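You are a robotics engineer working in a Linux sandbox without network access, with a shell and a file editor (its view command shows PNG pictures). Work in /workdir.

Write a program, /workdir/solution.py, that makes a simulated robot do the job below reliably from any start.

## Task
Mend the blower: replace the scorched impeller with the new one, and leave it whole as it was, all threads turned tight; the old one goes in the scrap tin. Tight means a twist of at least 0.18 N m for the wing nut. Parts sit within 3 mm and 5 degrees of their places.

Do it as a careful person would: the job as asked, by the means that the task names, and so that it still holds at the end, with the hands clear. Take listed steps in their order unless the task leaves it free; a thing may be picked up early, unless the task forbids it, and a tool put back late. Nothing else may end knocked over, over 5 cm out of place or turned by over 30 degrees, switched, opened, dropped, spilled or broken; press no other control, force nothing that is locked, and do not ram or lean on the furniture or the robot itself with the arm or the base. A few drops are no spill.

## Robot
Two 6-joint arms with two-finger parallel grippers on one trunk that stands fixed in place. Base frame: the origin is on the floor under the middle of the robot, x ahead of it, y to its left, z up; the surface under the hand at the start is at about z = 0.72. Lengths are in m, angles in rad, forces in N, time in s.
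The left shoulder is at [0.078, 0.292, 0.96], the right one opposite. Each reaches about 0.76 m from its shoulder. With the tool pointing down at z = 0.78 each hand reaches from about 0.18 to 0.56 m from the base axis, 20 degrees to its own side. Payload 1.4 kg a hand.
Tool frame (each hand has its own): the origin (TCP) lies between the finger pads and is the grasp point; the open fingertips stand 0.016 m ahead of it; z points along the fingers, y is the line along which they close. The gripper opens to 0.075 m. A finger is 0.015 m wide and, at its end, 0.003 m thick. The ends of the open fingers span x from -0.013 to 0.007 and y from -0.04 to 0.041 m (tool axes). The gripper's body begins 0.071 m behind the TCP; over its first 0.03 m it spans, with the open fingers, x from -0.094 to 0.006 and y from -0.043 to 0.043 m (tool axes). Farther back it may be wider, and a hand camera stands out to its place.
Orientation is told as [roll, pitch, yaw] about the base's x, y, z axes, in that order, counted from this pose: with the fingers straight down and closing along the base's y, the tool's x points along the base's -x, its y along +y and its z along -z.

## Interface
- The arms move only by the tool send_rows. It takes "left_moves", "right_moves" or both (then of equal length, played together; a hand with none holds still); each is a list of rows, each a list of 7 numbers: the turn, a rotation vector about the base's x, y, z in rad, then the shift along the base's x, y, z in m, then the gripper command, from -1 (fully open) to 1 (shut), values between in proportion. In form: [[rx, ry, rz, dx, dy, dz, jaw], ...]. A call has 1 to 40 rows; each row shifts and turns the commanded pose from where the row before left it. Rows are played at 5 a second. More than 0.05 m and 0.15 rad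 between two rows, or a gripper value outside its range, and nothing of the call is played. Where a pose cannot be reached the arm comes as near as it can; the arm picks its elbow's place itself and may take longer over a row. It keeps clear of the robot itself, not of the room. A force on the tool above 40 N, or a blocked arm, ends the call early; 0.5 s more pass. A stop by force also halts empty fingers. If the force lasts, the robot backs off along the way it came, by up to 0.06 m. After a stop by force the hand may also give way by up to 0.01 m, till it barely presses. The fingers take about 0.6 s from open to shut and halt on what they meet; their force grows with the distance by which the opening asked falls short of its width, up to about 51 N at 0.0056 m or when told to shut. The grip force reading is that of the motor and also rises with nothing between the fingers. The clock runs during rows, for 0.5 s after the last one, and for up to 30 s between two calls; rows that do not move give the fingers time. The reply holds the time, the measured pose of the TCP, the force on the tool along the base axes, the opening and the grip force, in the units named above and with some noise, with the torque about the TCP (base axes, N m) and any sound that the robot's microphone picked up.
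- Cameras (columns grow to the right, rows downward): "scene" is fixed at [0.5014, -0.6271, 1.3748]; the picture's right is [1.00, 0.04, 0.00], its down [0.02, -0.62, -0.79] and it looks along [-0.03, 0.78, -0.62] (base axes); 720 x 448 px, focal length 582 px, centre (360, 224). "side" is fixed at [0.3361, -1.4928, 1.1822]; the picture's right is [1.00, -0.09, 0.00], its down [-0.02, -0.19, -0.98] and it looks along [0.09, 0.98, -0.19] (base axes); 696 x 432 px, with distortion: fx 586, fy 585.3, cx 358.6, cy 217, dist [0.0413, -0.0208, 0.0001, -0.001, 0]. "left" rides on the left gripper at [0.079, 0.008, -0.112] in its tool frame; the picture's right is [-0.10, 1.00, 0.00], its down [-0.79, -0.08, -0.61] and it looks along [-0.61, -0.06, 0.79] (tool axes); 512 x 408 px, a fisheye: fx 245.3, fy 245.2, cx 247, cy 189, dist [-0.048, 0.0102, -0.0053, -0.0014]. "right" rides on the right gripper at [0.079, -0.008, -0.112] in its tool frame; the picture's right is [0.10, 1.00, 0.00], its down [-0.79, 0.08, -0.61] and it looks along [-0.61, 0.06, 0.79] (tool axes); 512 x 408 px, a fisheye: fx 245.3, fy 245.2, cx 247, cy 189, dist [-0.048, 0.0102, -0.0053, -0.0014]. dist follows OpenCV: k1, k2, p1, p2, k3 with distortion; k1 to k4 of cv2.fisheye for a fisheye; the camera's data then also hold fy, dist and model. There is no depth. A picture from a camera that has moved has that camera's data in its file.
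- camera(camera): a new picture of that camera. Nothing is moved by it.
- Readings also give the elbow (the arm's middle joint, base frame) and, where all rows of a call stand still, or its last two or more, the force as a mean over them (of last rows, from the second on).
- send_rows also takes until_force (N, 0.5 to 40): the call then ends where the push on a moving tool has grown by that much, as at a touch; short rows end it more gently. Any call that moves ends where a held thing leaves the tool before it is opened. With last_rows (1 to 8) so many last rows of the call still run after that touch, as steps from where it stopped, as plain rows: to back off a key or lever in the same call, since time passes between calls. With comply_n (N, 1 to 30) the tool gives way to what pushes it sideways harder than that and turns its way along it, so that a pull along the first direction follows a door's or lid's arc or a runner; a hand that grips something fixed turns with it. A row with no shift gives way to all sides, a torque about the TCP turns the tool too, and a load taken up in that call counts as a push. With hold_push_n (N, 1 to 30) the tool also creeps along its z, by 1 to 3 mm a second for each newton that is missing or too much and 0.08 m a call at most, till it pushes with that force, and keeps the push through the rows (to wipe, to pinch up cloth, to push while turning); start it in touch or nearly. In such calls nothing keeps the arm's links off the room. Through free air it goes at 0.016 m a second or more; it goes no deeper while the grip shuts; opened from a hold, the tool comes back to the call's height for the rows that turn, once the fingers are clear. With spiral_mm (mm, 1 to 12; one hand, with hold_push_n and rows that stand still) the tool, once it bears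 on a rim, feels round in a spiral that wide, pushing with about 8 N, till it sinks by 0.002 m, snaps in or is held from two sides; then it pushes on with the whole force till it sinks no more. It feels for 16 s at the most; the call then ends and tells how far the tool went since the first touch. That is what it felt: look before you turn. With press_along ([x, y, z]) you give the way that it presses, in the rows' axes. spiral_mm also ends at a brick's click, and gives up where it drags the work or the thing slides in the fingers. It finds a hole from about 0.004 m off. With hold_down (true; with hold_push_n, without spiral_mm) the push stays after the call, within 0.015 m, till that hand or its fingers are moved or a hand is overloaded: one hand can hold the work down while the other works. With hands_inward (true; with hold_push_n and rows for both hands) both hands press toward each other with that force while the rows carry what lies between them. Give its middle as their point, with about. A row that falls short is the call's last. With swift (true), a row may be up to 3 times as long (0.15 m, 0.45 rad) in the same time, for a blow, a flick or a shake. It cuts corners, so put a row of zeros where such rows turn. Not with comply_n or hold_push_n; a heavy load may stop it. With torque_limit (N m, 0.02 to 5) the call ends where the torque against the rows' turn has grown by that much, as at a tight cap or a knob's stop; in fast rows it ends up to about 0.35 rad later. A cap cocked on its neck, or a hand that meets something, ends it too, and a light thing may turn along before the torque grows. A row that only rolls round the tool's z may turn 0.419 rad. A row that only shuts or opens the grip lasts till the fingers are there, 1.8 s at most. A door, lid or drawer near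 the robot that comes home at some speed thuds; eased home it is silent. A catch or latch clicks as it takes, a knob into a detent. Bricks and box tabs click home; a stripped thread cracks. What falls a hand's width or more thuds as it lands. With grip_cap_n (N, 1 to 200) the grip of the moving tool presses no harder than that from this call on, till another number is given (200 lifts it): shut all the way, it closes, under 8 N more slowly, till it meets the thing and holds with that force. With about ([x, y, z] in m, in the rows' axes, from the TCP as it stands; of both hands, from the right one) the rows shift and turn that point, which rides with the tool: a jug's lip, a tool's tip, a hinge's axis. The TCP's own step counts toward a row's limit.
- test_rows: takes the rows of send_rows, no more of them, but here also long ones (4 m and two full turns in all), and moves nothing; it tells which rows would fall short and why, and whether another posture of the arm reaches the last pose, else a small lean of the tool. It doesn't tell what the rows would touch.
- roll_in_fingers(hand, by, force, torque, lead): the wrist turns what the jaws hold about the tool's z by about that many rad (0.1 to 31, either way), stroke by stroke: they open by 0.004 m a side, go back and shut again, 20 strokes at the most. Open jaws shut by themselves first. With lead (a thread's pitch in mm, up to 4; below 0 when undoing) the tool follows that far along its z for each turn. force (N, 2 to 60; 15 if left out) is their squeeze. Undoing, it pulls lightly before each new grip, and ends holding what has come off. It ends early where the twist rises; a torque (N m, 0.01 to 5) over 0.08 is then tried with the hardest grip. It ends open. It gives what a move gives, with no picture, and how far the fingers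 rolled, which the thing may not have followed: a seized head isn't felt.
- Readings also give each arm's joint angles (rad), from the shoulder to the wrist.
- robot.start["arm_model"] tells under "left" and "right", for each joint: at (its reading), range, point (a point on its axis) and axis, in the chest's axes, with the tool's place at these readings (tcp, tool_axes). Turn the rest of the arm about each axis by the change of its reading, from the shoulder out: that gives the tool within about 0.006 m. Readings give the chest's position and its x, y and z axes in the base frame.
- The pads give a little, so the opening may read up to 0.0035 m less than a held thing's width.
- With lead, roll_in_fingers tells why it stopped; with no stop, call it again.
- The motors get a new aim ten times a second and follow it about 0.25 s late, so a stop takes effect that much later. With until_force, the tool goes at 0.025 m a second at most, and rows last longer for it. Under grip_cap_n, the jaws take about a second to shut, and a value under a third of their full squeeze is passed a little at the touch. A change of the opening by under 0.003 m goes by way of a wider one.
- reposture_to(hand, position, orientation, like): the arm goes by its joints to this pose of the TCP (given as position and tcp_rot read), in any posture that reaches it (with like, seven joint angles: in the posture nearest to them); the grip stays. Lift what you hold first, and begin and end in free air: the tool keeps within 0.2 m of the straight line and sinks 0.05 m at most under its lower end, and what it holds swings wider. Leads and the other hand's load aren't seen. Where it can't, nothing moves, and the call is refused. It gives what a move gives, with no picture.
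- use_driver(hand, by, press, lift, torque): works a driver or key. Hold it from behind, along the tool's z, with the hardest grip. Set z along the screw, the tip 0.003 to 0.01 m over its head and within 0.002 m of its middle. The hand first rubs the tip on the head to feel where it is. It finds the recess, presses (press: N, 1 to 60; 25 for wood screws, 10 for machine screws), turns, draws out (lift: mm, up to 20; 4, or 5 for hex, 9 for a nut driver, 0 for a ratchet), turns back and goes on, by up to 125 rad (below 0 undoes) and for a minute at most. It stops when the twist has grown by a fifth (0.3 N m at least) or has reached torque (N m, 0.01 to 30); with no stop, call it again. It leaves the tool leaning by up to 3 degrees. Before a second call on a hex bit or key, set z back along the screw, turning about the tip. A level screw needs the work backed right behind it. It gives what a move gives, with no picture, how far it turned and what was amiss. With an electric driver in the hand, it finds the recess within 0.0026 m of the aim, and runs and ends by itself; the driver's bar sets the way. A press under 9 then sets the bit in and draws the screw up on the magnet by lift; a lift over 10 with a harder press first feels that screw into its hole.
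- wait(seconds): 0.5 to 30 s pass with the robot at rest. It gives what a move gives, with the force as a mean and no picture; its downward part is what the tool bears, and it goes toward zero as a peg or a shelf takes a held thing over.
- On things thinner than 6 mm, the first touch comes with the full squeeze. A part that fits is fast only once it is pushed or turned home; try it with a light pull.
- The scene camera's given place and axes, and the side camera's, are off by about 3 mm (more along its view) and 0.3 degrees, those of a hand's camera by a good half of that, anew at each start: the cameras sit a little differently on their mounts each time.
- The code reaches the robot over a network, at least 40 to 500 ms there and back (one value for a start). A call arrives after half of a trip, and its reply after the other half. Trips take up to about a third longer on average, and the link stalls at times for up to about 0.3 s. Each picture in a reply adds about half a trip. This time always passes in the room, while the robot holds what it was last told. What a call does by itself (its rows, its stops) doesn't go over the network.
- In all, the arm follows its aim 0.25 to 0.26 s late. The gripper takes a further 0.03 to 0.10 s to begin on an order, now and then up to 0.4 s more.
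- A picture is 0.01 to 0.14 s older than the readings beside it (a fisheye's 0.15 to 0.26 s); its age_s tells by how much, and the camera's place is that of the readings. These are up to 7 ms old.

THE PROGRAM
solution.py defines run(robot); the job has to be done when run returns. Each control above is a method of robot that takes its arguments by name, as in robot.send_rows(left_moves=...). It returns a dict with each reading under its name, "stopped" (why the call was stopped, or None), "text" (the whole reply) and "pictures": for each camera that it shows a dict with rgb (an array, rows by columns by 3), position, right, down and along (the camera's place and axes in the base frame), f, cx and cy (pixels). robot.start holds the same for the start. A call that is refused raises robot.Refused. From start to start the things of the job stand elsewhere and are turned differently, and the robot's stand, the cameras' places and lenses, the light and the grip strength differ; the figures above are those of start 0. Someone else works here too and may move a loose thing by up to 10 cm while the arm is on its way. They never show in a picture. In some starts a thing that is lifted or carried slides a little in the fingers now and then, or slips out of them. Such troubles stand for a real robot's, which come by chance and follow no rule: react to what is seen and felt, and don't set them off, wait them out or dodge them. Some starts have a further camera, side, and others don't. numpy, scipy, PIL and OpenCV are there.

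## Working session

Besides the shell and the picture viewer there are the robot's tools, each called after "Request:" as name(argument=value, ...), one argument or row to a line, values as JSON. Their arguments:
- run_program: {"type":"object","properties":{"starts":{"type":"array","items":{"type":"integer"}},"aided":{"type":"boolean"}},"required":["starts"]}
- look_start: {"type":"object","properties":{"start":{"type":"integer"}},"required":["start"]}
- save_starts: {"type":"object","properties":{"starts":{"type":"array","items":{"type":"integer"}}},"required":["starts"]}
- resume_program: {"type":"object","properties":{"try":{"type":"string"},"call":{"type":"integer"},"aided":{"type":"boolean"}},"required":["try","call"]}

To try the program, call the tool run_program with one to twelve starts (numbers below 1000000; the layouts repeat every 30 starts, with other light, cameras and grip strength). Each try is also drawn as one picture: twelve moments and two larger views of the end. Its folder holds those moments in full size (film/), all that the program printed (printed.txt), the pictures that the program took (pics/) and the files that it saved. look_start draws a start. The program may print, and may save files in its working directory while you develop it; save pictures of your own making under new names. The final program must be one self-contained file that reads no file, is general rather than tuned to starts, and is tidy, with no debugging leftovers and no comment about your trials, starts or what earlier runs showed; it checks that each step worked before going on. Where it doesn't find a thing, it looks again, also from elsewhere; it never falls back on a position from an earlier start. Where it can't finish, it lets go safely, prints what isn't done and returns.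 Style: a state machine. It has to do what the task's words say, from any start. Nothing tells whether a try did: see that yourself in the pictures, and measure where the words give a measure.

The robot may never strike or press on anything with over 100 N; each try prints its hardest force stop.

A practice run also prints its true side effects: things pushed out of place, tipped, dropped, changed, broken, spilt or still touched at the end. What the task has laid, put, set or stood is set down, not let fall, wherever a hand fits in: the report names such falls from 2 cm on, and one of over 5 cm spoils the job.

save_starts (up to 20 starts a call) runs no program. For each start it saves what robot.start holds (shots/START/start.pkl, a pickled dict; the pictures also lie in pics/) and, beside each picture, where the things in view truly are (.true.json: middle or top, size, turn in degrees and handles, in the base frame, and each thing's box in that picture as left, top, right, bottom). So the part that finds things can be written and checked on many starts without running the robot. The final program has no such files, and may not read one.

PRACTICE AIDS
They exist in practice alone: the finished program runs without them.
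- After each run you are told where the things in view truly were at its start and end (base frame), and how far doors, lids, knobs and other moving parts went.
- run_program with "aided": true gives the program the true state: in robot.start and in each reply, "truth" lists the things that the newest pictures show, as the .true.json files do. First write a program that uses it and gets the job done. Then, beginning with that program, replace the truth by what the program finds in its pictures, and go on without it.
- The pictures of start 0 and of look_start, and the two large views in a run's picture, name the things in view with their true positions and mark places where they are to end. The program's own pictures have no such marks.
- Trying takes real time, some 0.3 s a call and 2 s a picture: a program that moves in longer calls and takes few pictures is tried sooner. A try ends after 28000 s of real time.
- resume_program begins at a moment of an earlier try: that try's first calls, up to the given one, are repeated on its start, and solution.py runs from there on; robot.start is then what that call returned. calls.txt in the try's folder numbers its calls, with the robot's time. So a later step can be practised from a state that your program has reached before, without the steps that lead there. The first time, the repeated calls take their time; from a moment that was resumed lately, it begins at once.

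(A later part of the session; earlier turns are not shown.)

```bash
cd /workdir/src; cat b_vision.py
```

```text
# ---------------------------------------------------------------- pictures

WOOD = np.array([190, 152, 105], np.float32)
FINGER = np.array([[6, 0, 17], [6, 3, 17], [-3, 0, 17], [-14, 0, 2], [6, 7, -8],
                   [6, 27, -55], [6, 28, -72], [-53, 0, -50], [6, 0, -72]]) / 1000


def disc(radius):
    return cv2.getStructuringElement(cv2.MORPH_ELLIPSE, (2 * radius + 1,) * 2)


def sample(image, pixels):
    """Image values at pixels (any shape, last axis column and row); zero outside."""
    at = np.asarray(pixels, np.float32)
    grid = at.reshape(len(at), -1, 2)
    values = cv2.remap(image, grid[..., 0], grid[..., 1], cv2.INTER_LINEAR)
    return values.reshape(at.shape[:-1] + image.shape[2:])


def ramp(values, low, high):
    return np.clip((values - low) / (high - low), 0, 1)


def hues(rgb):
    """Red over green and green over blue, as logarithms; shade leaves them much the same."""
    logs = np.log(rgb + 2)
    return logs[..., 0] - logs[..., 1], logs[..., 1] - logs[..., 2]


def colour_gains(rgb):
    """Gains that give the table top, the commonest warm colour, its usual look."""
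    red, yellow = hues(cv2.blur(rgb, (5, 5)))
    lit = rgb[..., 0] > 60
    wood = lit & (red + yellow > 0.35) & (red + yellow < 1.1) & (yellow > 0.22) & (red < 0.55)
    if wood.mean() < 0.03:
        return np.ones(3, np.float32)
    for _ in range(4):
        wood = lit & (np.hypot(red - np.median(red[wood]), yellow - np.median(yellow[wood])) < 0.09)
    return WOOD / np.median(rgb[wood], 0)


def share(rgb, colour):
    """How much each pixel has of a named colour, from 0 to 1."""
    (red, yellow), light = hues(rgb), rgb.mean(-1)
    warmth = red + yellow
    return {
        'wood': lambda: ramp(warmth, 0.36, 0.46) * ramp(red, 0.42, 0.34) * ramp(light, 40, 60),
        'grey': lambda: ramp(warmth, 0.54, 0.26) * ramp(warmth, -0.15, 0),
        'blue': lambda: ramp(warmth, -0.02, -0.2),
        'blue or black': lambda: ramp(warmth, 0.4, 0.25) * np.maximum(ramp(warmth, 0, -0.15), ramp(light, 100, 75)),
        'orange': lambda: ramp(red, 0.35, 0.5) * ramp(yellow - 0.6 * red, 0, 0.1) * ramp(rgb[..., 0], 55, 80),
        'red': lambda: ramp(red, 0.6, 0.8) * ramp(yellow - 0.6 * red, 0, -0.1),
        'brown': lambda: ramp(warmth, 0.2, 0.35) * ramp(red, 0.85, 0.7) * ramp(rgb[..., 0], 115, 85),
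    }[colour]()


def contrast(rgb, colour):
    """An image that rises outward across the outline of a thing of that colour."""
    red, green, blue, light = rgb[..., 0], rgb[..., 1], rgb[..., 2], rgb.mean(2)
    return {
        'dark': lambda: light,
        'light': lambda: -light,
        'blue': lambda: red - blue,
        'grey': lambda: abs(red - blue - 0.12 * light),
        'orange': lambda: 1.5 * green - red,
        'any': lambda: rgb,
    }[colour]()


class Picture:
    """A picture of a hand's fisheye camera; `mask` marks the pixels that show the room."""

    def __init__(self, data, gains=1):
        axes = np.array([data['right'], data['down'], data['along']], float).T
        self.pose = frame(orthonormal(axes), data['position'])
        self.focal = np.array([data['f'], data.get('fy', data['f'])])
        self.centre = np.array([data['cx'], data['cy']]) - 0.5
        self.k = np.array(data['dist'], float)
        self.rgb = np.asarray(data['rgb'], np.float32)[..., :3] * gains
        v, u = np.indices(self.rgb.shape[:2])
        self.mask = np.float32(np.hypot(u - self.centre[0], v - self.centre[1]) < 245)
        self.mask[:3] = self.mask[-3:] = self.mask[:, :3] = self.mask[:, -3:] = 0

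    def pixels(self, points):
        """Where points, given in the camera's axes, show."""
        r = np.hypot(points[..., 0], points[..., 1]) + 1e-12
        t = np.minimum(np.arctan2(r, points[..., 2]), 1.4)
        k, s = self.k, t * t
        scale = t * (1 + s * (k[0] + s * (k[1] + s * (k[2] + s * k[3])))) / r
        return points[..., :2] * scale[..., None] * self.focal + self.centre

    def from_above(self, grid):
        """The colours at a grid of points in the base frame, and which of them are in view."""
        at = self.pixels(carry(inv(self.pose), grid))
        return sample(self.rgb, at), sample(self.mask, at) > 0.99

    def hide(self, corners):
        """Masks a convex body, given by points in the camera's axes."""
        corners = corners[::max(1, len(corners) // 16)]
        between = np.vstack([(s * corners[:, None] + (1 - s) * corners).reshape(-1, 3) for s in (0.25, 0.5)])
        outline = cv2.convexHull(np.round(self.pixels(between)).astype(np.int32))
        cv2.fillConvexPoly(self.mask, outline, 0)
        cv2.polylines(self.mask, [outline], True, 0, 5)

    def hide_gripper(self, mount, width):
        for side in (-1, 1):
            finger = carry(inv(mount), FINGER * [1, side, 1] + [0, side * width / 2, 0])
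            self.hide(finger[:5])
            self.hide(finger[3:])
        rail = self.pixels(carry(inv(mount), [[0.006, y, -0.061] for y in np.linspace(-0.08, 0.08, 17)]))
        body = np.vstack([rail, [[rail[-1, 0], 999], [rail[0, 0], 999]]])
        cv2.fillPoly(self.mask, [np.round(body).astype(np.int32)], 0)


# ---------------------------------------------------------------- shapes

class Box:
    """An upright box about the z axis; a shape without a colour only hides others."""

    solid = True

    def __init__(self, low, high, half_x, half_y, colour=None):
        self.middle, self.half = UP * (low + high) / 2, np.array([half_x, half_y, (high - low) / 2])
        self.colour = colour
        self.corners = self.middle + np.array(list(product((-1, 1), repeat=3))) * self.half

    def outline(self, eye):
        """Points on the silhouette, with its direction there and the way out of the shape."""
        eye, axes, pieces = eye - self.middle, np.eye(3), [np.zeros((3, 0, 3))]
        for a, b, c in ((0, 1, 2), (1, 2, 0), (2, 0, 1)):
            count = int(round(self.half[a] / 0.0015))
            along = ((np.arange(count) + 0.5) / max(count, 1) * 2 - 1)[:, None] * self.half[a] * axes[a]
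            for sb, sc in product((-1, 1), repeat=2):
                if count > 2 and (sb * eye[b] > self.half[b]) != (sc * eye[c] > self.half[c]):
                    out = sb * axes[b] + sc * axes[c]
                    pieces.append(np.broadcast_arrays(self.middle + out * self.half + along, axes[a], out))
        return [np.vstack(part) for part in zip(*pieces)]

    def hides(self, eye, points, grow):
        ray, eye = np.where(abs(points - eye) < 1e-9, 1e-9, points - eye), eye - self.middle
        a, b = (-self.half - grow - eye) / ray, (self.half + grow - eye) / ray
        enter, leave = np.minimum(a, b).max(1), np.maximum(a, b).min(1)
        return (enter < leave) & (enter < 1) & (leave > 0)


def circle(radius, spacing=0.003):
    angles = np.linspace(0, 2 * np.pi, max(16, int(2 * np.pi * radius / spacing)), endpoint=False)
    return np.c_[np.cos(angles), np.sin(angles), 0 * angles]


class Drum:
    """An upright cylinder, used like Box."""

    solid = True

    def __init__(self, low, high, radius, colour=None):
        self.low, self.high, self.radius, self.colour = low, high, radius, colour
        self.corners = np.vstack([circle(0) * radius + z * UP for z in (low, high)])

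    def outline(self, eye):
        out = circle(self.radius)
        near = (out @ eye > self.radius)[:, None]
        pieces = [[out * self.radius + np.where(near, self.low, self.high) * UP,
                   cross(UP, out), out + np.where(near, -1, 1) * UP]]
        distance = norm(eye[:2])
        heights = np.arange(self.low + 0.0015, self.high, 0.003)[:, None]
        for side in (-1, 1) if distance > self.radius else ():
            out = towards(np.arctan2(eye[1], eye[0]) + side * np.arccos(self.radius / distance))
            pieces.append(np.broadcast_arrays(out * self.radius + heights * UP, UP, out))
        return [np.vstack(part) for part in zip(*pieces)]

    def hides(self, eye, points, grow):
        ray = points - eye
        a = (ray[:, :2] ** 2).sum(1) + 1e-12
        b = ray[:, :2] @ eye[:2]
        square = b * b - a * (eye[:2] @ eye[:2] - (self.radius + grow) ** 2)
        root = np.sqrt(np.maximum(square, 0))
        rise = np.where(abs(ray[:, 2]) < 1e-9, 1e-9, ray[:, 2])
        low, high = (self.low - eye[2]) / rise, (self.high + grow - eye[2]) / rise
        enter = np.maximum((-b - root) / a, np.minimum(low, high))
        leave = np.minimum((-b + root) / a, np.maximum(low, high))
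        return (square > 0) & (enter < leave) & (enter < 1) & (leave > 0)


class Rim:
    """A level circle that bounds a top face; a negative radius makes it the edge of a hole."""

    solid = False

    def __init__(self, z, radius, colour):
        self.z, self.radius, self.colour = z, radius, colour
        self.corners = circle(0) * radius + z * UP

    def outline(self, eye):
        out = circle(abs(self.radius))
        return out * self.radius + self.z * UP, cross(UP, out), out

    def hides(self, eye, points, grow):
        return np.zeros(len(points), bool)


class Placed:
    """A shape moved to a pose; a mute one only hides others."""

    def __init__(self, pose, shape, mute=False):
        self.pose, self.back, self.shape, self.solid = pose, inv(pose), shape, shape.solid
        self.colour, self.corners = None if mute else shape.colour, carry(pose, shape.corners)

    def outline(self, eye):
        points, along, out = self.shape.outline(carry(self.back, eye))
        return carry(self.pose, points), along @ self.back[:3, :3], out @ self.back[:3, :3]

    def hides(self, eye, points, grow):
        return self.shape.hides(carry(self.back, eye), carry(self.back, points), grow)


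def around(count, radius, *shapes):
    """Copies of the shapes at even angles about the z axis, the first on the x axis."""
    return [Placed(flat(0, 0, 0, 2 * np.pi * k / count) @ shift(radius, 0, 0), shape)
            for k in range(count) for shape in shapes]


# ---------------------------------------------------------------- finding shapes in pictures

def level_grid(middle, reach, cell):
    """A square of points about a middle; rows run along x and columns along y."""
    steps = np.arange(-round(reach / cell), round(reach / cell) + 1) * cell
    return np.asarray(middle) + np.stack(np.broadcast_arrays(steps[:, None], steps, 0.0), -1)


def shadow(bodies, ray, cell, size):
    """The bodies' shadow, cast along a ray on the plane z = 0, in a square of cells about the origin."""
    image = np.zeros((4 * size, 4 * size), np.uint8)
    for corners in bodies:
        cast = (corners - corners[:, 2:] * ray / ray[2])[:, 1::-1]
        cv2.fillConvexPoly(image, cv2.convexHull(np.round(4 * cast / cell + 2 * size - 0.5).astype(np.int32)), 255)
    return cv2.resize(image, (size, size), interpolation=cv2.INTER_AREA).astype(np.float32) / 255


def matches(picture, bodies, colour, middle, reach, cell, poses, alone=False):
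    """Places within reach of a middle where the bodies' outline holds the colour and its border does not.

    The bodies are tried in each of the poses, which count from the middle; `alone` asks for bare table all round.
    Returns (score, pose) pairs, the best first; a perfect match scores 1.
    """
    ray = middle - picture.pose[:3, 3]
    posed = [[carry(pose, corners) for corners in bodies] for pose in poses]
    every = np.vstack(posed[0])
    extent = (np.linalg.norm(every[:, :2], axis=1) + abs(every[:, 2] * norm(ray[:2]) / ray[2])).max()
    border = max(2, int(0.2 * extent / cell))
    half = int(extent / cell) + border + 2
    grid = level_grid(middle, reach + half * cell, cell)
    rgb, seen = picture.from_above(grid)
    shares, seen = np.float32(share(rgb, colour) * seen), np.float32(seen)
    scores = []
    for shapes in posed:
        inside = shadow(shapes, ray, cell, 2 * half + 1)
        outside = cv2.dilate(inside, disc(border + 1)) - cv2.dilate(inside, disc(1))
        means = [cv2.matchTemplate(shares, kernel, cv2.TM_CCORR)
                 / np.maximum(cv2.matchTemplate(seen, kernel, cv2.TM_CCORR), least * kernel.sum())
                 for kernel, least in ((inside, 0.75), (outside, 0.3))]
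        scores.append(means[0] - means[1])
    best, which, found = np.max(scores, 0), np.argmax(scores, 0), []
    if alone:
        ring = np.float32(disc(half) - np.pad(disc(half - border), border))
        wood = cv2.matchTemplate(np.float32(share(rgb, 'wood') * seen), ring / ring.sum(), cv2.TM_CCORR)
        best *= ramp(wood, 0.5, 0.9)
    for _ in range(3):
        row, column = np.unravel_index(best.argmax(), best.shape)
        found.append((float(best[row, column]), shift(*grid[row + half, column + half]) @ poses[which[row, column]]))
        cv2.circle(best, (int(column), int(row)), max(3, half // 2), -1, -1)
    return found


Fit = namedtuple('Fit', 'pose information good seen')


class EdgeFit:
    """Fits the pose of a set of shapes, in the camera's axes, to their outlines in a picture."""

    def __init__(self, picture, shapes):
        self.picture, self.shapes = picture, shapes
        self.images = {colour: contrast(picture.rgb, colour) for colour in {s.colour for s in shapes} if colour}

    def edges(self, T):
        """Points on the outlines, with their pixels, outward normals and colours."""
        eye = inv(T)[:3, 3]
        pieces = [(*s.outline(eye), s) for s in self.shapes if s.colour]
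        owners = np.array([p[3] for p in pieces for _ in p[0]])
        colours, solid = np.array([s.colour for s in owners]), np.array([s.solid for s in owners])
        points, along, out = (np.vstack([p[i] for p in pieces]) for i in range(3))
        free = np.ones(len(points), bool)
        for shape in self.shapes:
            alike = solid & (colours == shape.colour)
            ends = points + (points - eye) * np.where(alike, 2, -0.02)[:, None]
            free &= (owners == shape) | ~shape.hides(eye, ends, 0.0015)
        at, ahead, beside = [self.picture.pixels(carry(T, points + d * 1e-4)) for d in (0, along, out)]
        normal = (ahead - at)[:, ::-1] * [1, -1]
        normal /= np.linalg.norm(normal, axis=1, keepdims=True) + 1e-12
        normal *= np.sign((normal * (beside - at)).sum(1, keepdims=True))
        return points[free], at[free], normal[free], colours[free]

    def slopes(self, T, points):
        at = self.picture.pixels(carry(T, points))
        moved = [self.picture.pixels(carry(T @ exp6(d), points)) for d in np.eye(6) * 1e-5]
        return at, (np.stack(moved, -1) - at[..., None]) / 1e-5

    def search(self, image, at, normal, reach):
        """Offset and strength of the steepest rise along each normal."""
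        steps = np.arange(-reach - 1.5, reach + 1.51, 0.5)
        line = at[:, None] + steps[None, :, None] * normal[:, None]
        side = (normal[:, ::-1] * [-1, 1])[:, None]
        values = sum(sample(image, line + k * side) for k in (-1, 0, 1)) / 3
        rise = values[:, 4:] - values[:, :-4]
        if rise.ndim == 3:
            rise = np.linalg.norm(rise, axis=2)
        best, rows = np.clip(rise.argmax(1), 1, rise.shape[1] - 2), np.arange(len(at))
        a, b, c = rise[rows, best - 1], rise[rows, best], rise[rows, best + 1]
        offset = steps[best + 2] + 0.25 * np.clip((a - c) / np.minimum(a - 2 * b + c, -1e-6), -2, 2)
        free = sample(self.picture.mask, at + offset[:, None] * normal) > 0.99
        return offset, b * (free & (b >= a) & (b >= c))

    def refine(self, T, expected, weight, reaches=(5, 3, 2, 2)):
        """Returns the pose, its information matrix, and how many edge points fit of those in view."""
        for reach in reaches:
            points, at, normal, colours = self.edges(T)
            seen = sample(self.picture.mask, at) > 0.99 if len(at) else np.zeros(0, bool)
            if seen.sum() < 5:
                return Fit(T, np.zeros((6, 6)), 0, 1)
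            points, at, normal, colours = points[seen], at[seen], normal[seen], colours[seen]
            offset, strength = np.zeros((2, len(at)))
            for colour in set(colours):
                own = colours == colour
                offset[own], strength[own] = self.search(self.images[colour], at[own], normal[own], reach)
            found, trust = at + offset[:, None] * normal, ramp(strength, 6, 26)
            for cut in (1.5 * reach, reach, 0.6 * reach):
                at, slope = self.slopes(T, points)
                miss, A = ((found - at) * normal).sum(1), np.einsum('ni,nij->nj', normal, slope)
                w = trust * np.clip(1 - (miss / cut) ** 2, 0, 1) ** 2
                information = A.T @ (A * w[:, None])
                pull = A.T @ (w * miss) - weight @ log6(inv(expected) @ T)
                T = T @ exp6(np.linalg.solve(information + weight, pull))
        return Fit(T, information, (trust * (abs(miss) < 0.8)).sum(), len(at))

    def guesses(self, T, weight, reach, turn):
        """Rough poses, from sliding, turning and zooming the outline over the picture."""
        points, at, normal, colours = self.edges(T)
        rows, columns = self.picture.mask.shape
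        inside = np.flatnonzero((abs(at - [columns / 2, rows / 2]) < [columns / 2, rows / 2]).all(1))
        if len(inside) < 6:
            return []
        some = inside[::max(1, len(inside) // 100)]
        points, at, normal, colours = points[some], at[some], normal[some].astype(np.float32), colours[some]
        fields, pad = {}, reach + 100
        for colour in set(colours):
            image = cv2.GaussianBlur(np.atleast_3d(self.images[colour]).mean(2), (0, 0), 1.5)
            slope = np.dstack([cv2.Sobel(image, -1, 1, 0), cv2.Sobel(image, -1, 0, 1)]) / 8
            slope *= self.picture.mask[..., None] / (np.linalg.norm(slope, axis=2, keepdims=True) + 4)
            fields[colour] = np.pad(slope, ((pad, pad), (pad, pad), (0, 0)))
        middle, found, zooms = at.mean(0), [], max(2, reach // 15)
        for angle, zoom in product(np.arange(-turn, turn + 0.01, 0.025), 1 + 0.03 * np.arange(-zooms, zooms + 1)):
            moved = (at - middle) @ (zoom * rot(UP * angle)[:2, :2]).T + middle
            votes = 0
            for (u, v), n, colour in zip(np.round(moved).astype(int) + pad, normal, colours):
                rise = fields[colour][v - reach:v + reach + 1:2, u - reach:u + reach + 1:2] @ n
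                votes = votes + (abs(rise) if colour == 'any' else np.maximum(rise, 0)) ** 3
            row, column = np.unravel_index(votes.argmax(), votes.shape)
            found.append((votes.max(), moved + [2 * column - reach, 2 * row - reach]))
        poses, outlines = [], []
        for _, moved in sorted(found, key=first, reverse=True):
            if len(outlines) <= zooms and all(abs(moved - other).max() > 4 for other in outlines):
                outlines.append(moved)
        for moved in outlines:
            X = T
            for _ in range(4):
                at, slope = self.slopes(X, points)
                A = slope.reshape(-1, 6)
                pull = A.T @ (moved - at).ravel() / len(at) - weight @ log6(inv(T) @ X)
                X = X @ exp6(np.linalg.solve(A.T @ A / len(at) + weight, pull))
            poses.append(X)
        return poses

    def fit(self, expected, spread, reach=30, turn=0.075):
        """The best fit about an expected pose whose covariance is `spread`."""
        weight = np.linalg.inv(spread)
        best = self.refine(expected, expected, weight)
        if reach and best.good < 0.75 * best.seen:
            tries = [self.refine(T, expected, weight) for T in self.guesses(expected, weight, reach, turn)]
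            best = max([best] + tries, key=lambda fit: fit.good)
        return best
```

```bash
cd /workdir/dev; for f in build.py w.py drops.py res.py mock.py sub.py; do echo "#### $f"; cat $f; done | cut -c1-220
```

```text
#### build.py
# build.py final|dev
import sys,glob
if sys.argv[1]=='dev':
    open('/workdir/solution.py','w').write("import sys\nsys.path.insert(0,'/workdir/dev')\nimport w\ndef run(robot): w.play(robot)\n")
else:
    open('/workdir/solution.py','w').write(open('/workdir/src/0_head.txt').read()+''.join(open(f).read() for f in sorted(glob.glob('/workdir/src/[a-y]_*.py'))))
#### w.py
# dev wrapper: logging, checkpoints, resume
from h import *
import h,traceback,functools
G={'n':0,'truth':[],'job':None}
def out(*a): print(f"[{G['n']} {G['job'].link.readings['time_s']:.0f}]",*a)
def tr(name): return [t for t in G['truth'] if t['name']==name]
NAMES={'fan cover':'blue fan cover','new impeller':'impeller'}
def wrapm(cls,name,after):
    f=getattr(cls,name)
    @functools.wraps(f)
    def g(self,*a,**k):
        r=f(self,*a,**k)
        try: after(self,r,*a,**k)
        except Exception: traceback.print_exc(file=sys.stdout)
        return r
    setattr(cls,name,g)
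def called(link,r,name,**k):
    G['n']+=1
    if 'truth' in r and name=='camera': G['truth']=r['truth']
    x=[l for l in r['text'].split('\n') if l.strip() and not l.startswith(('left_','right_','chest','time','left joints','right joints'))]
    if name!='camera' and (x or r['stopped']): out('   >',[y[:110] for y in x] or r['stopped'],'M',r['left_moment'],'w',r['left_width'])
    if 'grip_cap_n' in k: out('   grip',r['left_width'],r['left_grip_force'],'miss',mm(G['job'].arm.miss()),'tipB',tipB())
    if name=='camera':
        p=r['pictures']['left'];G['last']=({a:b for a,b in p.items() if a!='rgb'},np.asarray(p['rgb']))
def tipB():
    j=G['job']
    return mm(carry(inv(j.arm.calibration.blower)@j.arm.pose(),TIP))
def trueB():
    if 'B' not in G:
        t=tr('blue fan cover')
        if not t: return None
        G['B']=flat(*t[0]['centre'][:2],.72,rad(t[0]['yaw']))
    j=G['job'];B=G['B']
    return B if np.cos(heading(B)-heading(j.arm.calibration.blower))>0 else B@flat(0,0,0,np.pi)
def versus(part):
    j=G['job'];B=trueB();ts=tr(NAMES.get(part.name,part.name))
    if B is None or not ts or part.pose is None: return ''
    E=inv(j.arm.calibration.blower)@j.eyes.where(part);Ts=[(inv(B)@tpose(t),t) for t in ts];T,t=min(Ts,key=lambda x:apart(x[0],E))
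    return f"true {mm(T[:3,3])} yaw {np.degrees(heading(T)):.0f} tilt {t.get('tilt')} err {mm((E-T)[:3,3])} {np.degrees(wrap(heading(E)-heading(T),part.period)):.0f}deg slant {np.degrees(slant(E)):.1f}"
def looked(e,p):
    part=e.held();meta,rgb=G['last'];d=os.path.join('looks');os.makedirs(d,exist_ok=True)
    pickle.dump(dict(meta=meta,png=cv2.imencode('.png',rgb)[1],gains=e.arm.link.gains,pose=p.pose,tool=e.arm.pose(),seat=e.calibration.seat,width=e.arm.read('width'),B=e.calibration.blower,truth=G['truth'],parts=[(x.name
    if part: L=e.calibration.seat@part.pose;out('   held',part.name,'grip pt',mm(carry(L,part.grip.height*UP)),'ytilt',np.degrees(L[1,2]).round(1),versus(part))
wrapm(Link,'call',called);wrapm(Eyes,'look',looked)
wrapm(Eyes,'find',lambda e,r,t:out('   find',t.name,t.state,mm(r),versus(t)))
wrapm(Arm,'descend',lambda a,r,*x:out('   met',None if r is None else mm(r),'miss',mm(a.miss()),'F',a.read('contact_force')))
wrapm(Spanner,'comes_free',lambda s,r:out('   free',r))
wrapm(Spanner,'turn',lambda s,r,nut,angle,*a,**k:out('   turn',round(np.degrees(angle)),r,'z',mm(nut.pose[2,3]) if nut.state=='fitted' else '','Mz',s.arm.read('moment')[2],'miss',mm(s.arm.miss()),'w',s.arm.read('width'),
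def nut_truth(nut):
    j=G['job'];c=(trueB()@nut.home)[:3,3];t=min(tr('wing nut'),key=lambda t:norm(c-t['centre']));b=tr('blue fan cover')
    return t['centre'][2],round(np.degrees(wrap(rad(t['yaw']-b[0]['yaw'])))) if b else None
wrapm(Spanner,'grip',lambda s,r,nut,way:G['truth'] and out('   NUT',*nut_truth(nut)))
wrapm(Eyes,'survey',lambda e,r:[out('   spot',p.name,mm(p.spot[:2,3]),round(np.degrees(heading(p.spot)))) for p in e.parts if p.spot is not None])
_obs=Calibration.observe
def observe(c,fitter,reach):
    j=G['job'];t0=tipB();f=fitter.fit
    def spy(e,sp,*a,**k):
        fitter.res=f(e,sp,*a,**k);r=log6(inv(e)@fitter.res.pose);fitter.chi=r@np.linalg.solve(sp,r);return fitter.res
    fitter.fit=spy;ok=_obs(c,fitter,reach);d=tipB()-t0
    if not ok or abs(d).max()>2 or fitter.chi>25: out('   see',ok,int(fitter.res.good),fitter.res.seen,'chi',round(fitter.chi),'tip',tipB(),'corr',d.round(1))
    return ok
Calibration.observe=observe
_feel=Calibration.feel
def feel(c,*a): t0=tipB();_feel(c,*a);out('   feel corr',(tipB()-t0).round(1),'seat',mm(c.state[c.SEAT]))
Calibration.feel=feel
Link.__getstate__=lambda s:{k:v for k,v in s.__dict__.items() if k!='robot'}
def play(robot,resume=None,until=None,prepare=None):
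    sys.stdout=open('out.txt','w',1)
    if resume:
        job,g=pickle.load(open(resume,'rb'));G.update(g);job.link.robot=robot
        if 'left_position' in robot.start: job.link.readings=robot.start
    else: job=Job(robot)
    G['job']=job
    if prepare: prepare(job)
    try:
        while job.state:
            s=job.state.__name__;out(s.upper(),*((job.steps[0][0].name,job.steps[0][1]) if job.steps else ()),len(job.steps))
            os.makedirs('ck',exist_ok=True);pickle.dump((job,{k:v for k,v in G.items() if k in('n','B','truth')}),open(f"ck/{G['n']}.pkl",'wb'))
            if until and until(job): break
            job.advance()
    except Exception: traceback.print_exc(file=sys.stdout)
    out('END cpu',round(time.process_time()))
_send=Arm.send
def send(a,rows,**o):
    q0=a.joints();c=a.commanded.copy();goal=a.goal.copy();way=a.way.copy();tr_=a.friction.state[6:].reshape(2,6).T.copy()
    try: return _send(a,rows,**o)
    finally:
        if a.hand=='left':
            with open('sends.pkl','ab') as f: pickle.dump(dict(n=G['n'],who=[x.name for x in traceback.extract_stack()[-5:-1]],rows=len(rows),q0=q0,c=c,q=a.joints(),goal=goal,pose=a.pose(),way=way,trail=tr_,F=a.read('con
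Arm.send=send
#### drops.py
# dev stress test: lets go of parts in mid-carry to see how they land and whether they are recovered
import w,random
from w import *
_s=Arm.send
def send(a,rows,**o):
    j=G['job'];part=j.eyes.held()
    if part and part not in j.eyes.nuts and len(rows)>=8 and j.state.__name__=='deliver' and any(x.name=='travel' for x in traceback.extract_stack()):
        key=(part.name,j.steps[0][1]);done=G.setdefault('dropped',set())
        way=norm(np.sum([r[3:5] for r in rows],0))
        if key not in done and way>0.06 and part.name in G['names']:
            done.add(key);cum=np.cumsum([norm(r[3:5]) for r in rows]);at=G['rng'].uniform(.03,.97)*cum[-1]
            k=max(0,int(np.searchsorted(cum,at))-1);jaw=jaw_for(a.read('width')+.012)
            rs=[list(r) for r in rows[:k+2]]
            for r in rs[k:]: r[6]=jaw
            _s(a,rs,**o);a.jaw=jaw;a.start_over(3);j.hand.width=1
            out('   DROP',key,'tipB',tipB())
            raise Slip('dropped')
    return _s(a,rows,**o)
Arm.send=send
wrapm(Eyes,'seek',lambda e,r,t,*a:out('   seek',t.name,versus(t)))
def play(robot,names,**k):
    G['names']=names;G['rng']=random.Random(int(robot.start['left_position'][0]*1e4)+int(time.time()))
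    w.play(robot,**k)
#### res.py
# res.py run ck 'until expr' ['prepare code']: writes a dev stub that resumes from a checkpoint
import sys
run,ck,until=sys.argv[1:4];prep=sys.argv[4] if len(sys.argv)>4 else 'pass'
open('/workdir/solution.py','w').write(f"""import sys
sys.path.insert(0,'/workdir/dev')
import w
from w import *
def prepare(job):
    {prep}
def run(robot): w.play(robot,'/workdir/runs/{run}/ck/{ck}.pkl',lambda job:{until},prepare)
""")
#### mock.py
# kinematic dry run
from ov import *
from common import load
import traceback
class Scene:
    def __init__(s,c,gains): s.c=c;s.rgb=np.float32(c['rgb'])[...,:3];s.rgb=s.rgb*colour_gains(s.rgb)
    def from_above(s,g):
        c=s.c;q=(g-np.array(c['position']))@np.array([c['right'],c['down'],c['along']]).T;at=q[...,:2]/np.maximum(q[...,2:],1e-3)*c['f']+[c['cx'],c['cy']]
        return sample(s.rgb,at),sample(np.ones(s.rgb.shape[:2],np.float32),at)>.99
class Rob:
    class Refused(Exception): pass
    def __init__(s,start): s.start=start
def dry(i,verbose=False):
    s,th=load(i);job=Job(Rob(s));arm,eyes,hand,sp=job.arm,job.eyes,job.hand,job.spanner
    S=dict(q=arm.joints(),w=.075,path=[],rows=0)
    B=tpose(th['blue fan cover']);B[2,3]=TABLE;LF=flat(*th['leaflet']['centre'][:2],TABLE,rad(th['leaflet']['yaw'])) if 'leaflet' in th else None
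    arm.joints=lambda:S['q'];arm.read=lambda n:{'width':S['w'],'moment':[0,0,.6]}[n]
    def follow(steps,learn=False,**o):
        if 'torque_limit' in o and job.steps[0][0].pose[2,3]<.0765: return True
        for st in steps:
            S['rows']+=1
            if np.ndim(st):
                q=arm.aim_at(st);S['jump']=max(S.get('jump',0),abs(q-S['q'])[:3].max());S['q']=q;arm.goal=st;h=eyes.held();S['path'].append((st,h and eyes.where(h),h,job.state.__name__,len(job.steps)))
            else: S['w']=st if st>0 else job.steps[0][0].grip.width
    arm.follow=follow;arm.settle=lambda g,*a:follow([g]);arm.descend=lambda g,*a:(arm.go(above(g,-.002),g),setattr(job.link,'heard','snap'),0.0)[2]
    eyes.look=lambda:None;hand.holds=lambda:True;eyes.find=lambda t:0.0;arm.calibration.feel=lambda *a:None
    def see(*a,**k): eyes.blower.pose=B;return True
    eyes.see_blower=see
    imp=th.get('impeller');T={eyes.blower:B,eyes.tin:tpose(th['scrap tin']),eyes.new:tpose(imp) if imp else flat(.3,.35,TABLE,0)}
    eyes.candidates=lambda p,t,*a:[T[t]];eyes.in_place=lambda p:True
    def cf():
        return sp.arm.pose()[2,3]>0 and job.steps[0][1]=='on the table'
    sp.comes_free=cf
    pics=[Scene(s['pictures']['scene'],1)]+[Picture(s['pictures'][k],colour_gains(np.float32(s['pictures'][k]['rgb']))) for k in('left','right')]
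    init=Table.__init__;foot=Table.leaflet_foot
    Table.__init__=lambda t,p,b:init(t,pics,b)
    if LF is not None: Table.leaflet_foot=lambda t,b:LF
    job.state=job.calibrate;msg=''
    import builtins;pr=builtins.print;builtins.print=lambda *a,**k:None
    try:
        while job.state: job.state=job.state()
    except Trouble as e: msg=f'{job.state.__name__} {len(job.steps)} {e} '+' '.join(x.name for x in traceback.extract_tb(e.__traceback__)[1:])
    finally: Table.__init__=init;Table.leaflet_foot=foot;builtins.print=pr
    t=eyes.table;r=[]
    if t:
        beam=Thing('b',[Box(-.033,.033,.12,.43,'x')],'',1);bp=shift(.04,0,.823)
        for th_,pose in((t.leaflet,t.leaflet.pose),(beam,bp)):
            r.append(min((th_.distance(pose,carry(p,HAND)).min(),st,n) for p,hp,h,st,n in S['path']))
            r.append(min([(th_.distance(pose,carry(hp,h.corners)).min(),st,n) for p,hp,h,st,n in S['path'] if h] or [(9,'',0)]))
    print(i,S['rows'],round(S['jump'],2),[(int(a*1e3),b[:4],c) for a,b,c in r],[tuple((p.spot[:2,3]*100).round().astype(int).tolist()) for p in eyes.parts if p.spot is not None],msg)
if __name__=='__main__':
    for i in (map(int,sys.argv[1:]) if len(sys.argv)>1 else range(30)): dry(i)
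#### sub.py
def sub(p,*pairs):
    p='/workdir/'+p;s=open(p).read()
    for a,b in pairs:
        assert s.count(a)==1,(p,a,s.count(a));s=s.replace(a,b)
    open(p,'w').write(s)
```

```bash
cd /workdir/dev; cp -r ../src ../dev/src_037; cat h.py | cut -c1-200; sed -n '/^def looked/,/^wrapm(Link/p' w.py | head -4 | cut -c200-500; cat fall.py | cut -c1-200 | head -30; grep -h "seek finger" ../runs/0[23]*/out.txt | cut -c1-140; ls ../shots | tr '\n' ' '
```

```text
import sys,pickle,os,time,glob
src=''.join(open(f).read() for f in sorted(glob.glob('/workdir/src/[a-y]_*.py')))
_f=f'/tmp/built.py'
exec(compile(src,_f,'exec'))
try: open(_f,'w').write(src)
except Exception: pass
np.set_printoptions(suppress=True,linewidth=220,precision=4)
rad=np.radians
def mm(v): return (np.asarray(v)*1e3).round(1)
def tpose(t):
    if 'top' in t: return flat(*t['top'][:2],.72,rad(t['yaw']))
    return flat(*t['centre'][:2],t['foot_top_z'][0],rad(t['yaw']))


ruth'],parts=[(x.name,x.state,x.pose) for x in e.parts+[e.tin]]),open(f"{d}/{G['n']}.pkl",'wb'))

# offline test of seek on the landings of stress runs
from ov import *
import re
from multiprocessing import Pool
NAMES={'fan cover':'blue fan cover','new impeller':'impeller'}
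def cases(pat):
    for d in sorted(glob.glob(f'../runs/{pat}')):
        ls=open(d+'/out.txt').read().split('\n')
        for i,l in enumerate(ls):
            if l.startswith('Trouble: dropped') or 'Trouble: the left arm was stopped' in l and 'left the tool' in l:
                m=re.match(r'\[(\d+) \d+\] RECOVER (.*?) (on|in) the',ls[i+1]);yield d,int(m[1]),m[2]
def load(d,n,name):
    ck=min(k for k in (int(os.path.basename(f)[:-4]) for f in glob.glob(d+'/ck/*.pkl')) if k>n)
    sys.modules['w']=sys.modules['h']
    job,g=pickle.load(open(f'{d}/ck/{ck}.pkl','rb'));part=job.steps[0][0]
    nxt=min([k for k in (int(os.path.basename(f)[:-4]) for f in glob.glob(d+'/ck/*.pkl')) if k>ck])
    ns=looks(d,ck,nxt)[:9 if name=='scorched impeller' else 6];P=[lookpic(f'{d}/looks/{k}.pkl') for k in ns]
    job.eyes.blower.pose=P[-1][1]['B'];B=g['B'];B=B if np.cos(heading(B)-heading(job.eyes.blower.pose))>0 else B@flat(0,0,0,np.pi)
    ts=[t for p,L in P for t in L['truth'] if t['name']==NAMES.get(name,name)]
    t=ts[-1] if ts else None
    return job,part,[p for p,L in P],t,(None if t is None else carry(job.eyes.blower.pose@inv(B),t['centre']))
def err(part,pose,t,c):
    if t is None: return 'no truth'
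    mid=carry(pose,[0,0,(part.corners[:,2].min()+part.corners[:,2].max())/2])
    return f"err {mm(mid-c)} slant {np.degrees(slant(pose)):.0f}/{t['tilt']}"
[446 737]    seek finger guard true [151.8 -71.8  -1. ] yaw -176 tilt 5 err [-1.1 -4.3 -0.1] -2deg slant 0.0
[465 782]    seek finger guard true [151.8 -71.8  -1. ] yaw -176 tilt 5 err [ 3.7 -1.4  2.3] -2deg slant 0.0
[539 923]    seek finger guard true [151.8 -71.8  -1. ] yaw -176 tilt 5 err [ 4.1 -3.2  2.7] -2deg slant 0.0
[558 957]    seek finger guard true [151.8 -71.8  -1. ] yaw -176 tilt 5 err [ 3.1 -2.9  2.7] -2deg slant 0.0
[577 991]    seek finger guard true [151.8 -71.8  -1. ] yaw -176 tilt 5 err [ 3.3 -3.4  2.5] -2deg slant 0.0
[385 603]    seek finger guard true [-0.5 -0.8 74. ] yaw -180 tilt 0 err [0.7 0.5 1.8] 0deg slant 0.0
[343 562]    seek finger guard true [ 339.8 -243.     0. ] yaw -167 tilt 0 err [ 9.5 10.6  0.7] 0deg slant 0.0
[434 724]    seek finger guard true [  36.7 -154.7    0. ] yaw -88 tilt 0 err [ 2.9 -2.6  0. ] -0deg slant 0.0
[346 662]    seek finger guard true [ 331.6 -312.1    0. ] yaw 178 tilt 0 err [4.3 3.6 4.5] -0deg slant 0.0
[448 644]    seek finger guard true [175.3  49.8   0. ] yaw 98 tilt 180 err [-2.3 -1.2  8.5] -1deg slant 0.0
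[475 686]    seek finger guard true [175.3  49.8   0. ] yaw 98 tilt 180 err [-1.6 -0.8 17.4] -0deg slant 0.0
[568 834]    seek finger guard true [175.   50.7   0. ] yaw 97 tilt 180 err [-4.2  2.6 10.9] -0deg slant 0.0
[597 878]    seek finger guard 
[628 924]    seek finger guard 
[323 510]    seek finger guard true [-155.2   98.9    0. ] yaw -115 tilt 180 err [-5.9 -1.5 11.5] -1deg slant 0.0
[355 564]    seek finger guard true [-210.9   64.8    0. ] yaw -113 tilt 180 err [-2.7  2.5 20.7] -0deg slant 0.0
[448 722]    seek finger guard true [-210.9   64.8    0. ] yaw -113 tilt 180 err [-9.9 -2.3 11. ] -0deg slant 0.0
[474 771]    seek finger guard true [-210.9   64.8    0. ] yaw -112 tilt 180 err [-9.9 -2.2 10.4] -1deg slant 0.0
[503 822]    seek finger guard true [-210.9   64.8    0. ] yaw -112 tilt 180 err [-4.2  2.  20.4] -1deg slant 0.0
[325 524]    seek finger guard true [ 154.  -223.6   -4. ] yaw -69 tilt 20 err [ 4.1 -5.5 12.9] -3deg slant 0.0
[342 553]    seek finger guard true [ 154.  -223.6   -4. ] yaw -69 tilt 20 err [ 3.6 -5.8 15.6] -3deg slant 0.0
[416 672]    seek finger guard true [ 154.  -223.6   -4. ] yaw -69 tilt 20 err [-4.  -5.8 12.7] -4deg slant 0.0
[433 711]    seek finger guard true [ 154.  -223.6   -4. ] yaw -69 tilt 20 err [ 1.3 -6.3 17.4] -3deg slant 0.0
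[450 739]    seek finger guard true [ 154.  -223.6   -4. ] yaw -69 tilt 20 err [ 0.9 -6.2 18. ] -3deg slant 0.0
[331 540]    seek finger guard true [-0.6 -0.8 74. ] yaw -180 tilt 0 err [-0.2  1.6  1.1] -0deg slant 0.0
[670 1038]    seek finger guard true [  86.4 -134.7    0. ] yaw 167 tilt 0 err [-0.3  2.   1.9] -0deg slant 0.0
[341 541]    seek finger guard true [ 22.4 -23.3  69. ] yaw -180 tilt 11 err [-136.7  -62.7   15.7] -22deg slant 0.0
[341 568]    seek finger guard true [  42.7 -149.9    0. ] yaw -103 tilt 0 err [ 0.  -1.2  1.6] -1deg slant 0.0
[519 837]    seek finger guard true [ 30.7 155.4   0. ] yaw -174 tilt 180 err [1.4 1.7 6.2] 1deg slant 0.0
[553 895]    seek finger guard 
[651 1075]    seek finger guard true [ 29.8 155.    0. ] yaw -172 tilt 180 err [ 2.7 -6.  10.8] -1deg slant 0.0
[681 1128]    seek finger guard 
[710 1179]    seek finger guard 
0 1 10 11 12 13 14 15 16 17 18 19 2 20 21 22 23 24 25 26 27 28 29 3 4 5 6 7 8 9 
```

Request:
save_starts(
  starts=[59,82],
)

```text
shots/59: start.pkl, pics/000_scene.true.json, pics/000_right.true.json, pics/000_left.true.json, pics/000_side.true.json
shots/82: start.pkl, pics/000_scene.true.json, pics/000_right.true.json, pics/000_left.true.json, pics/000_side.true.json
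```

```bash
cd /workdir/dev; for d in ../runs/02[1-9]* ../runs/03*; do [ -f $d/out.txt ] && grep -E -q "seek finger|DROP \('finger" $d/out.txt && { echo "== $(basename $d)"; grep -E "DROP \('finger|seek finger" $d/out.txt | cut -c1-84 | awk '{k=$0; sub(/^\[[0-9 ]*\] */,"",k); if(k!=p)print; p=k}' | head -5; tail -n 12 $d/out.txt | grep -c "Not done"; }; done; cat ov.py | cut -c1-220
```

```text
== 028_start30
[420 692]    DROP ('finger guard', 'on the table') tipB [214.2 -97.4 118.3]
[446 737]    seek finger guard true [151.8 -71.8  -1. ] yaw -176 tilt 5 err [-1.1 -4
[465 782]    seek finger guard true [151.8 -71.8  -1. ] yaw -176 tilt 5 err [ 3.7 -1
[539 923]    seek finger guard true [151.8 -71.8  -1. ] yaw -176 tilt 5 err [ 4.1 -3
[558 957]    seek finger guard true [151.8 -71.8  -1. ] yaw -176 tilt 5 err [ 3.1 -2
8
== 028_start31
[371 579]    DROP ('finger guard', 'on the table') tipB [ 63.2 -23.2 120.6]
[385 603]    seek finger guard true [-0.5 -0.8 74. ] yaw -180 tilt 0 err [0.7 0.5 1.
6
== 028_start32
[329 537]    DROP ('finger guard', 'on the table') tipB [ 389.2 -260.8  116. ]
[343 562]    seek finger guard true [ 339.8 -243.     0. ] yaw -167 tilt 0 err [ 9.5
7
== 028_start33
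[420 700]    DROP ('finger guard', 'on the table') tipB [  45.9 -180.5  117.3]
[434 724]    seek finger guard true [  36.7 -154.7    0. ] yaw -88 tilt 0 err [ 2.9 
6
== 028_start34
[332 632]    DROP ('finger guard', 'on the table') tipB [ 384.7 -355.9  115. ]
[346 662]    seek finger guard true [ 331.6 -312.1    0. ] yaw 178 tilt 0 err [4.3 3
6
== 028_start35
[434 623]    DROP ('finger guard', 'on the table') tipB [111.4  16.4 117.1]
[448 644]    seek finger guard true [175.3  49.8   0. ] yaw 98 tilt 180 err [-2.3 -1
[475 686]    seek finger guard true [175.3  49.8   0. ] yaw 98 tilt 180 err [-1.6 -0
[568 834]    seek finger guard true [175.   50.7   0. ] yaw 97 tilt 180 err [-4.2  2
[597 878]    seek finger guard 
8
== 028_start36
[309 489]    DROP ('finger guard', 'on the table') tipB [-121.7   37.3  119.2]
[323 510]    seek finger guard true [-155.2   98.9    0. ] yaw -115 tilt 180 err [-5
[355 564]    seek finger guard true [-210.9   64.8    0. ] yaw -113 tilt 180 err [-2
[448 722]    seek finger guard true [-210.9   64.8    0. ] yaw -113 tilt 180 err [-9
[474 771]    seek finger guard true [-210.9   64.8    0. ] yaw -112 tilt 180 err [-9
8
== 028_start37
[311 502]    DROP ('finger guard', 'on the table') tipB [ 174.9 -249.4  117.3]
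[325 524]    seek finger guard true [ 154.  -223.6   -4. ] yaw -69 tilt 20 err [ 4.1
[342 553]    seek finger guard true [ 154.  -223.6   -4. ] yaw -69 tilt 20 err [ 3.6
[416 672]    seek finger guard true [ 154.  -223.6   -4. ] yaw -69 tilt 20 err [-4. 
[433 711]    seek finger guard true [ 154.  -223.6   -4. ] yaw -69 tilt 20 err [ 1.3
8
== 028_start38
[317 517]    DROP ('finger guard', 'on the table') tipB [ 32.4 -50.7 120. ]
[331 540]    seek finger guard true [-0.6 -0.8 74. ] yaw -180 tilt 0 err [-0.2  1.6 
[656 1016]    DROP ('finger guard', 'on the blower') tipB [ 54.8 -90.8 120.6]
[670 1038]    seek finger guard true [  86.4 -134.7    0. ] yaw 167 tilt 0 err [-0.3
0
== 028_start39
[327 518]    DROP ('finger guard', 'on the table') tipB [ 73.6 -78.8 119.7]
[341 541]    seek finger guard true [ 22.4 -23.3  69. ] yaw -180 tilt 11 err [-136.7
8
== 028_start40
[327 545]    DROP ('finger guard', 'on the table') tipB [  50.9 -177.   116.7]
[341 568]    seek finger guard true [  42.7 -149.9    0. ] yaw -103 tilt 0 err [ 0. 
5
== 028_start41
[505 813]    DROP ('finger guard', 'on the table') tipB [ 75.3  64.8 125.8]
[519 837]    seek finger guard true [ 30.7 155.4   0. ] yaw -174 tilt 180 err [1.4 1
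[553 895]    seek finger guard 
[651 1075]    seek finger guard true [ 29.8 155.    0. ] yaw -172 tilt 180 err [ 2.7
[681 1128]    seek finger guard 
8
from h import *
def overlay(p,T,shapes,z=3,box=None,cols=None):
    """p picture, T pose of shapes in camera axes"""
    f=EdgeFit(p,shapes);pts,at,nr,cs=f.edges(T)
    if box is None:
        c=(at.min(0)+at.max(0))/2;h=max(40,(at.max(0)-at.min(0)).max()/2+12);box=(c[0]-h,c[1]-h,2*h)
    x0,y0,s=box;k=z/s
    M=np.array([[k,0,(-x0+.5)*k-.5],[0,k,(-y0+.5)*k-.5]]);im=cv2.warpAffine(np.clip(p.rgb*(.6+.4*p.mask[...,None]),0,255).astype(np.uint8),M,(z,z),flags=cv2.INTER_CUBIC)
    for a in at: cv2.circle(im,tuple(int(v) for v in np.round(M@[*a,1])),1,(0,255,0),-1)
    return im
def sheet(ims,cols,out):
    while len(ims)%cols: ims=ims+[ims[0]*0]
    cv2.imwrite(out,np.vstack([np.hstack(ims[i:i+cols]) for i in range(0,len(ims),cols)])[...,::-1])
def plane(p,T,z,reach,size):
    g=level_grid([0,0,z],reach,2*reach/(size-1));rgb,seen=p.from_above(carry(T,g.reshape(-1,3)).reshape(g.shape));return np.clip(rgb,0,255).astype(np.uint8)[::-1,::-1].copy()
def lookpic(f):
    L=pickle.load(open(f,'rb'));p=Picture(dict(L['meta'],rgb=cv2.imdecode(L['png'],1)),L['gains']);p.hide_gripper(L['seat'],L['width']);p.pose=L['pose'];return p,L
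def looks(d,lo=0,hi=1e9): return [n for n in sorted(int(os.path.basename(f)[:-4]) for f in glob.glob(d+'/looks/*.pkl')) if lo<=n<=hi]
def blower_view(f,size=500,box=None):
    p,L=lookpic(f);parts={'fan cover':make_cover(),'finger guard':make_guard(),'wing nut':make_nut(1),'scorched impeller':make_impeller('o','brown','any',None),'new impeller':make_impeller('o','orange','orange',None)};sh
    for n,st,T in L['parts']:
        if st=='fitted': sh=sh+[Placed(T,s,mute=n!='fan cover') for s in parts[n].shapes]
        if st=='held':
            for s in parts[n].shapes: p.hide(carry(T,s.corners))
    return overlay(p,inv(L['tool']@L['seat'])@L['B'],sh,size,box)
```

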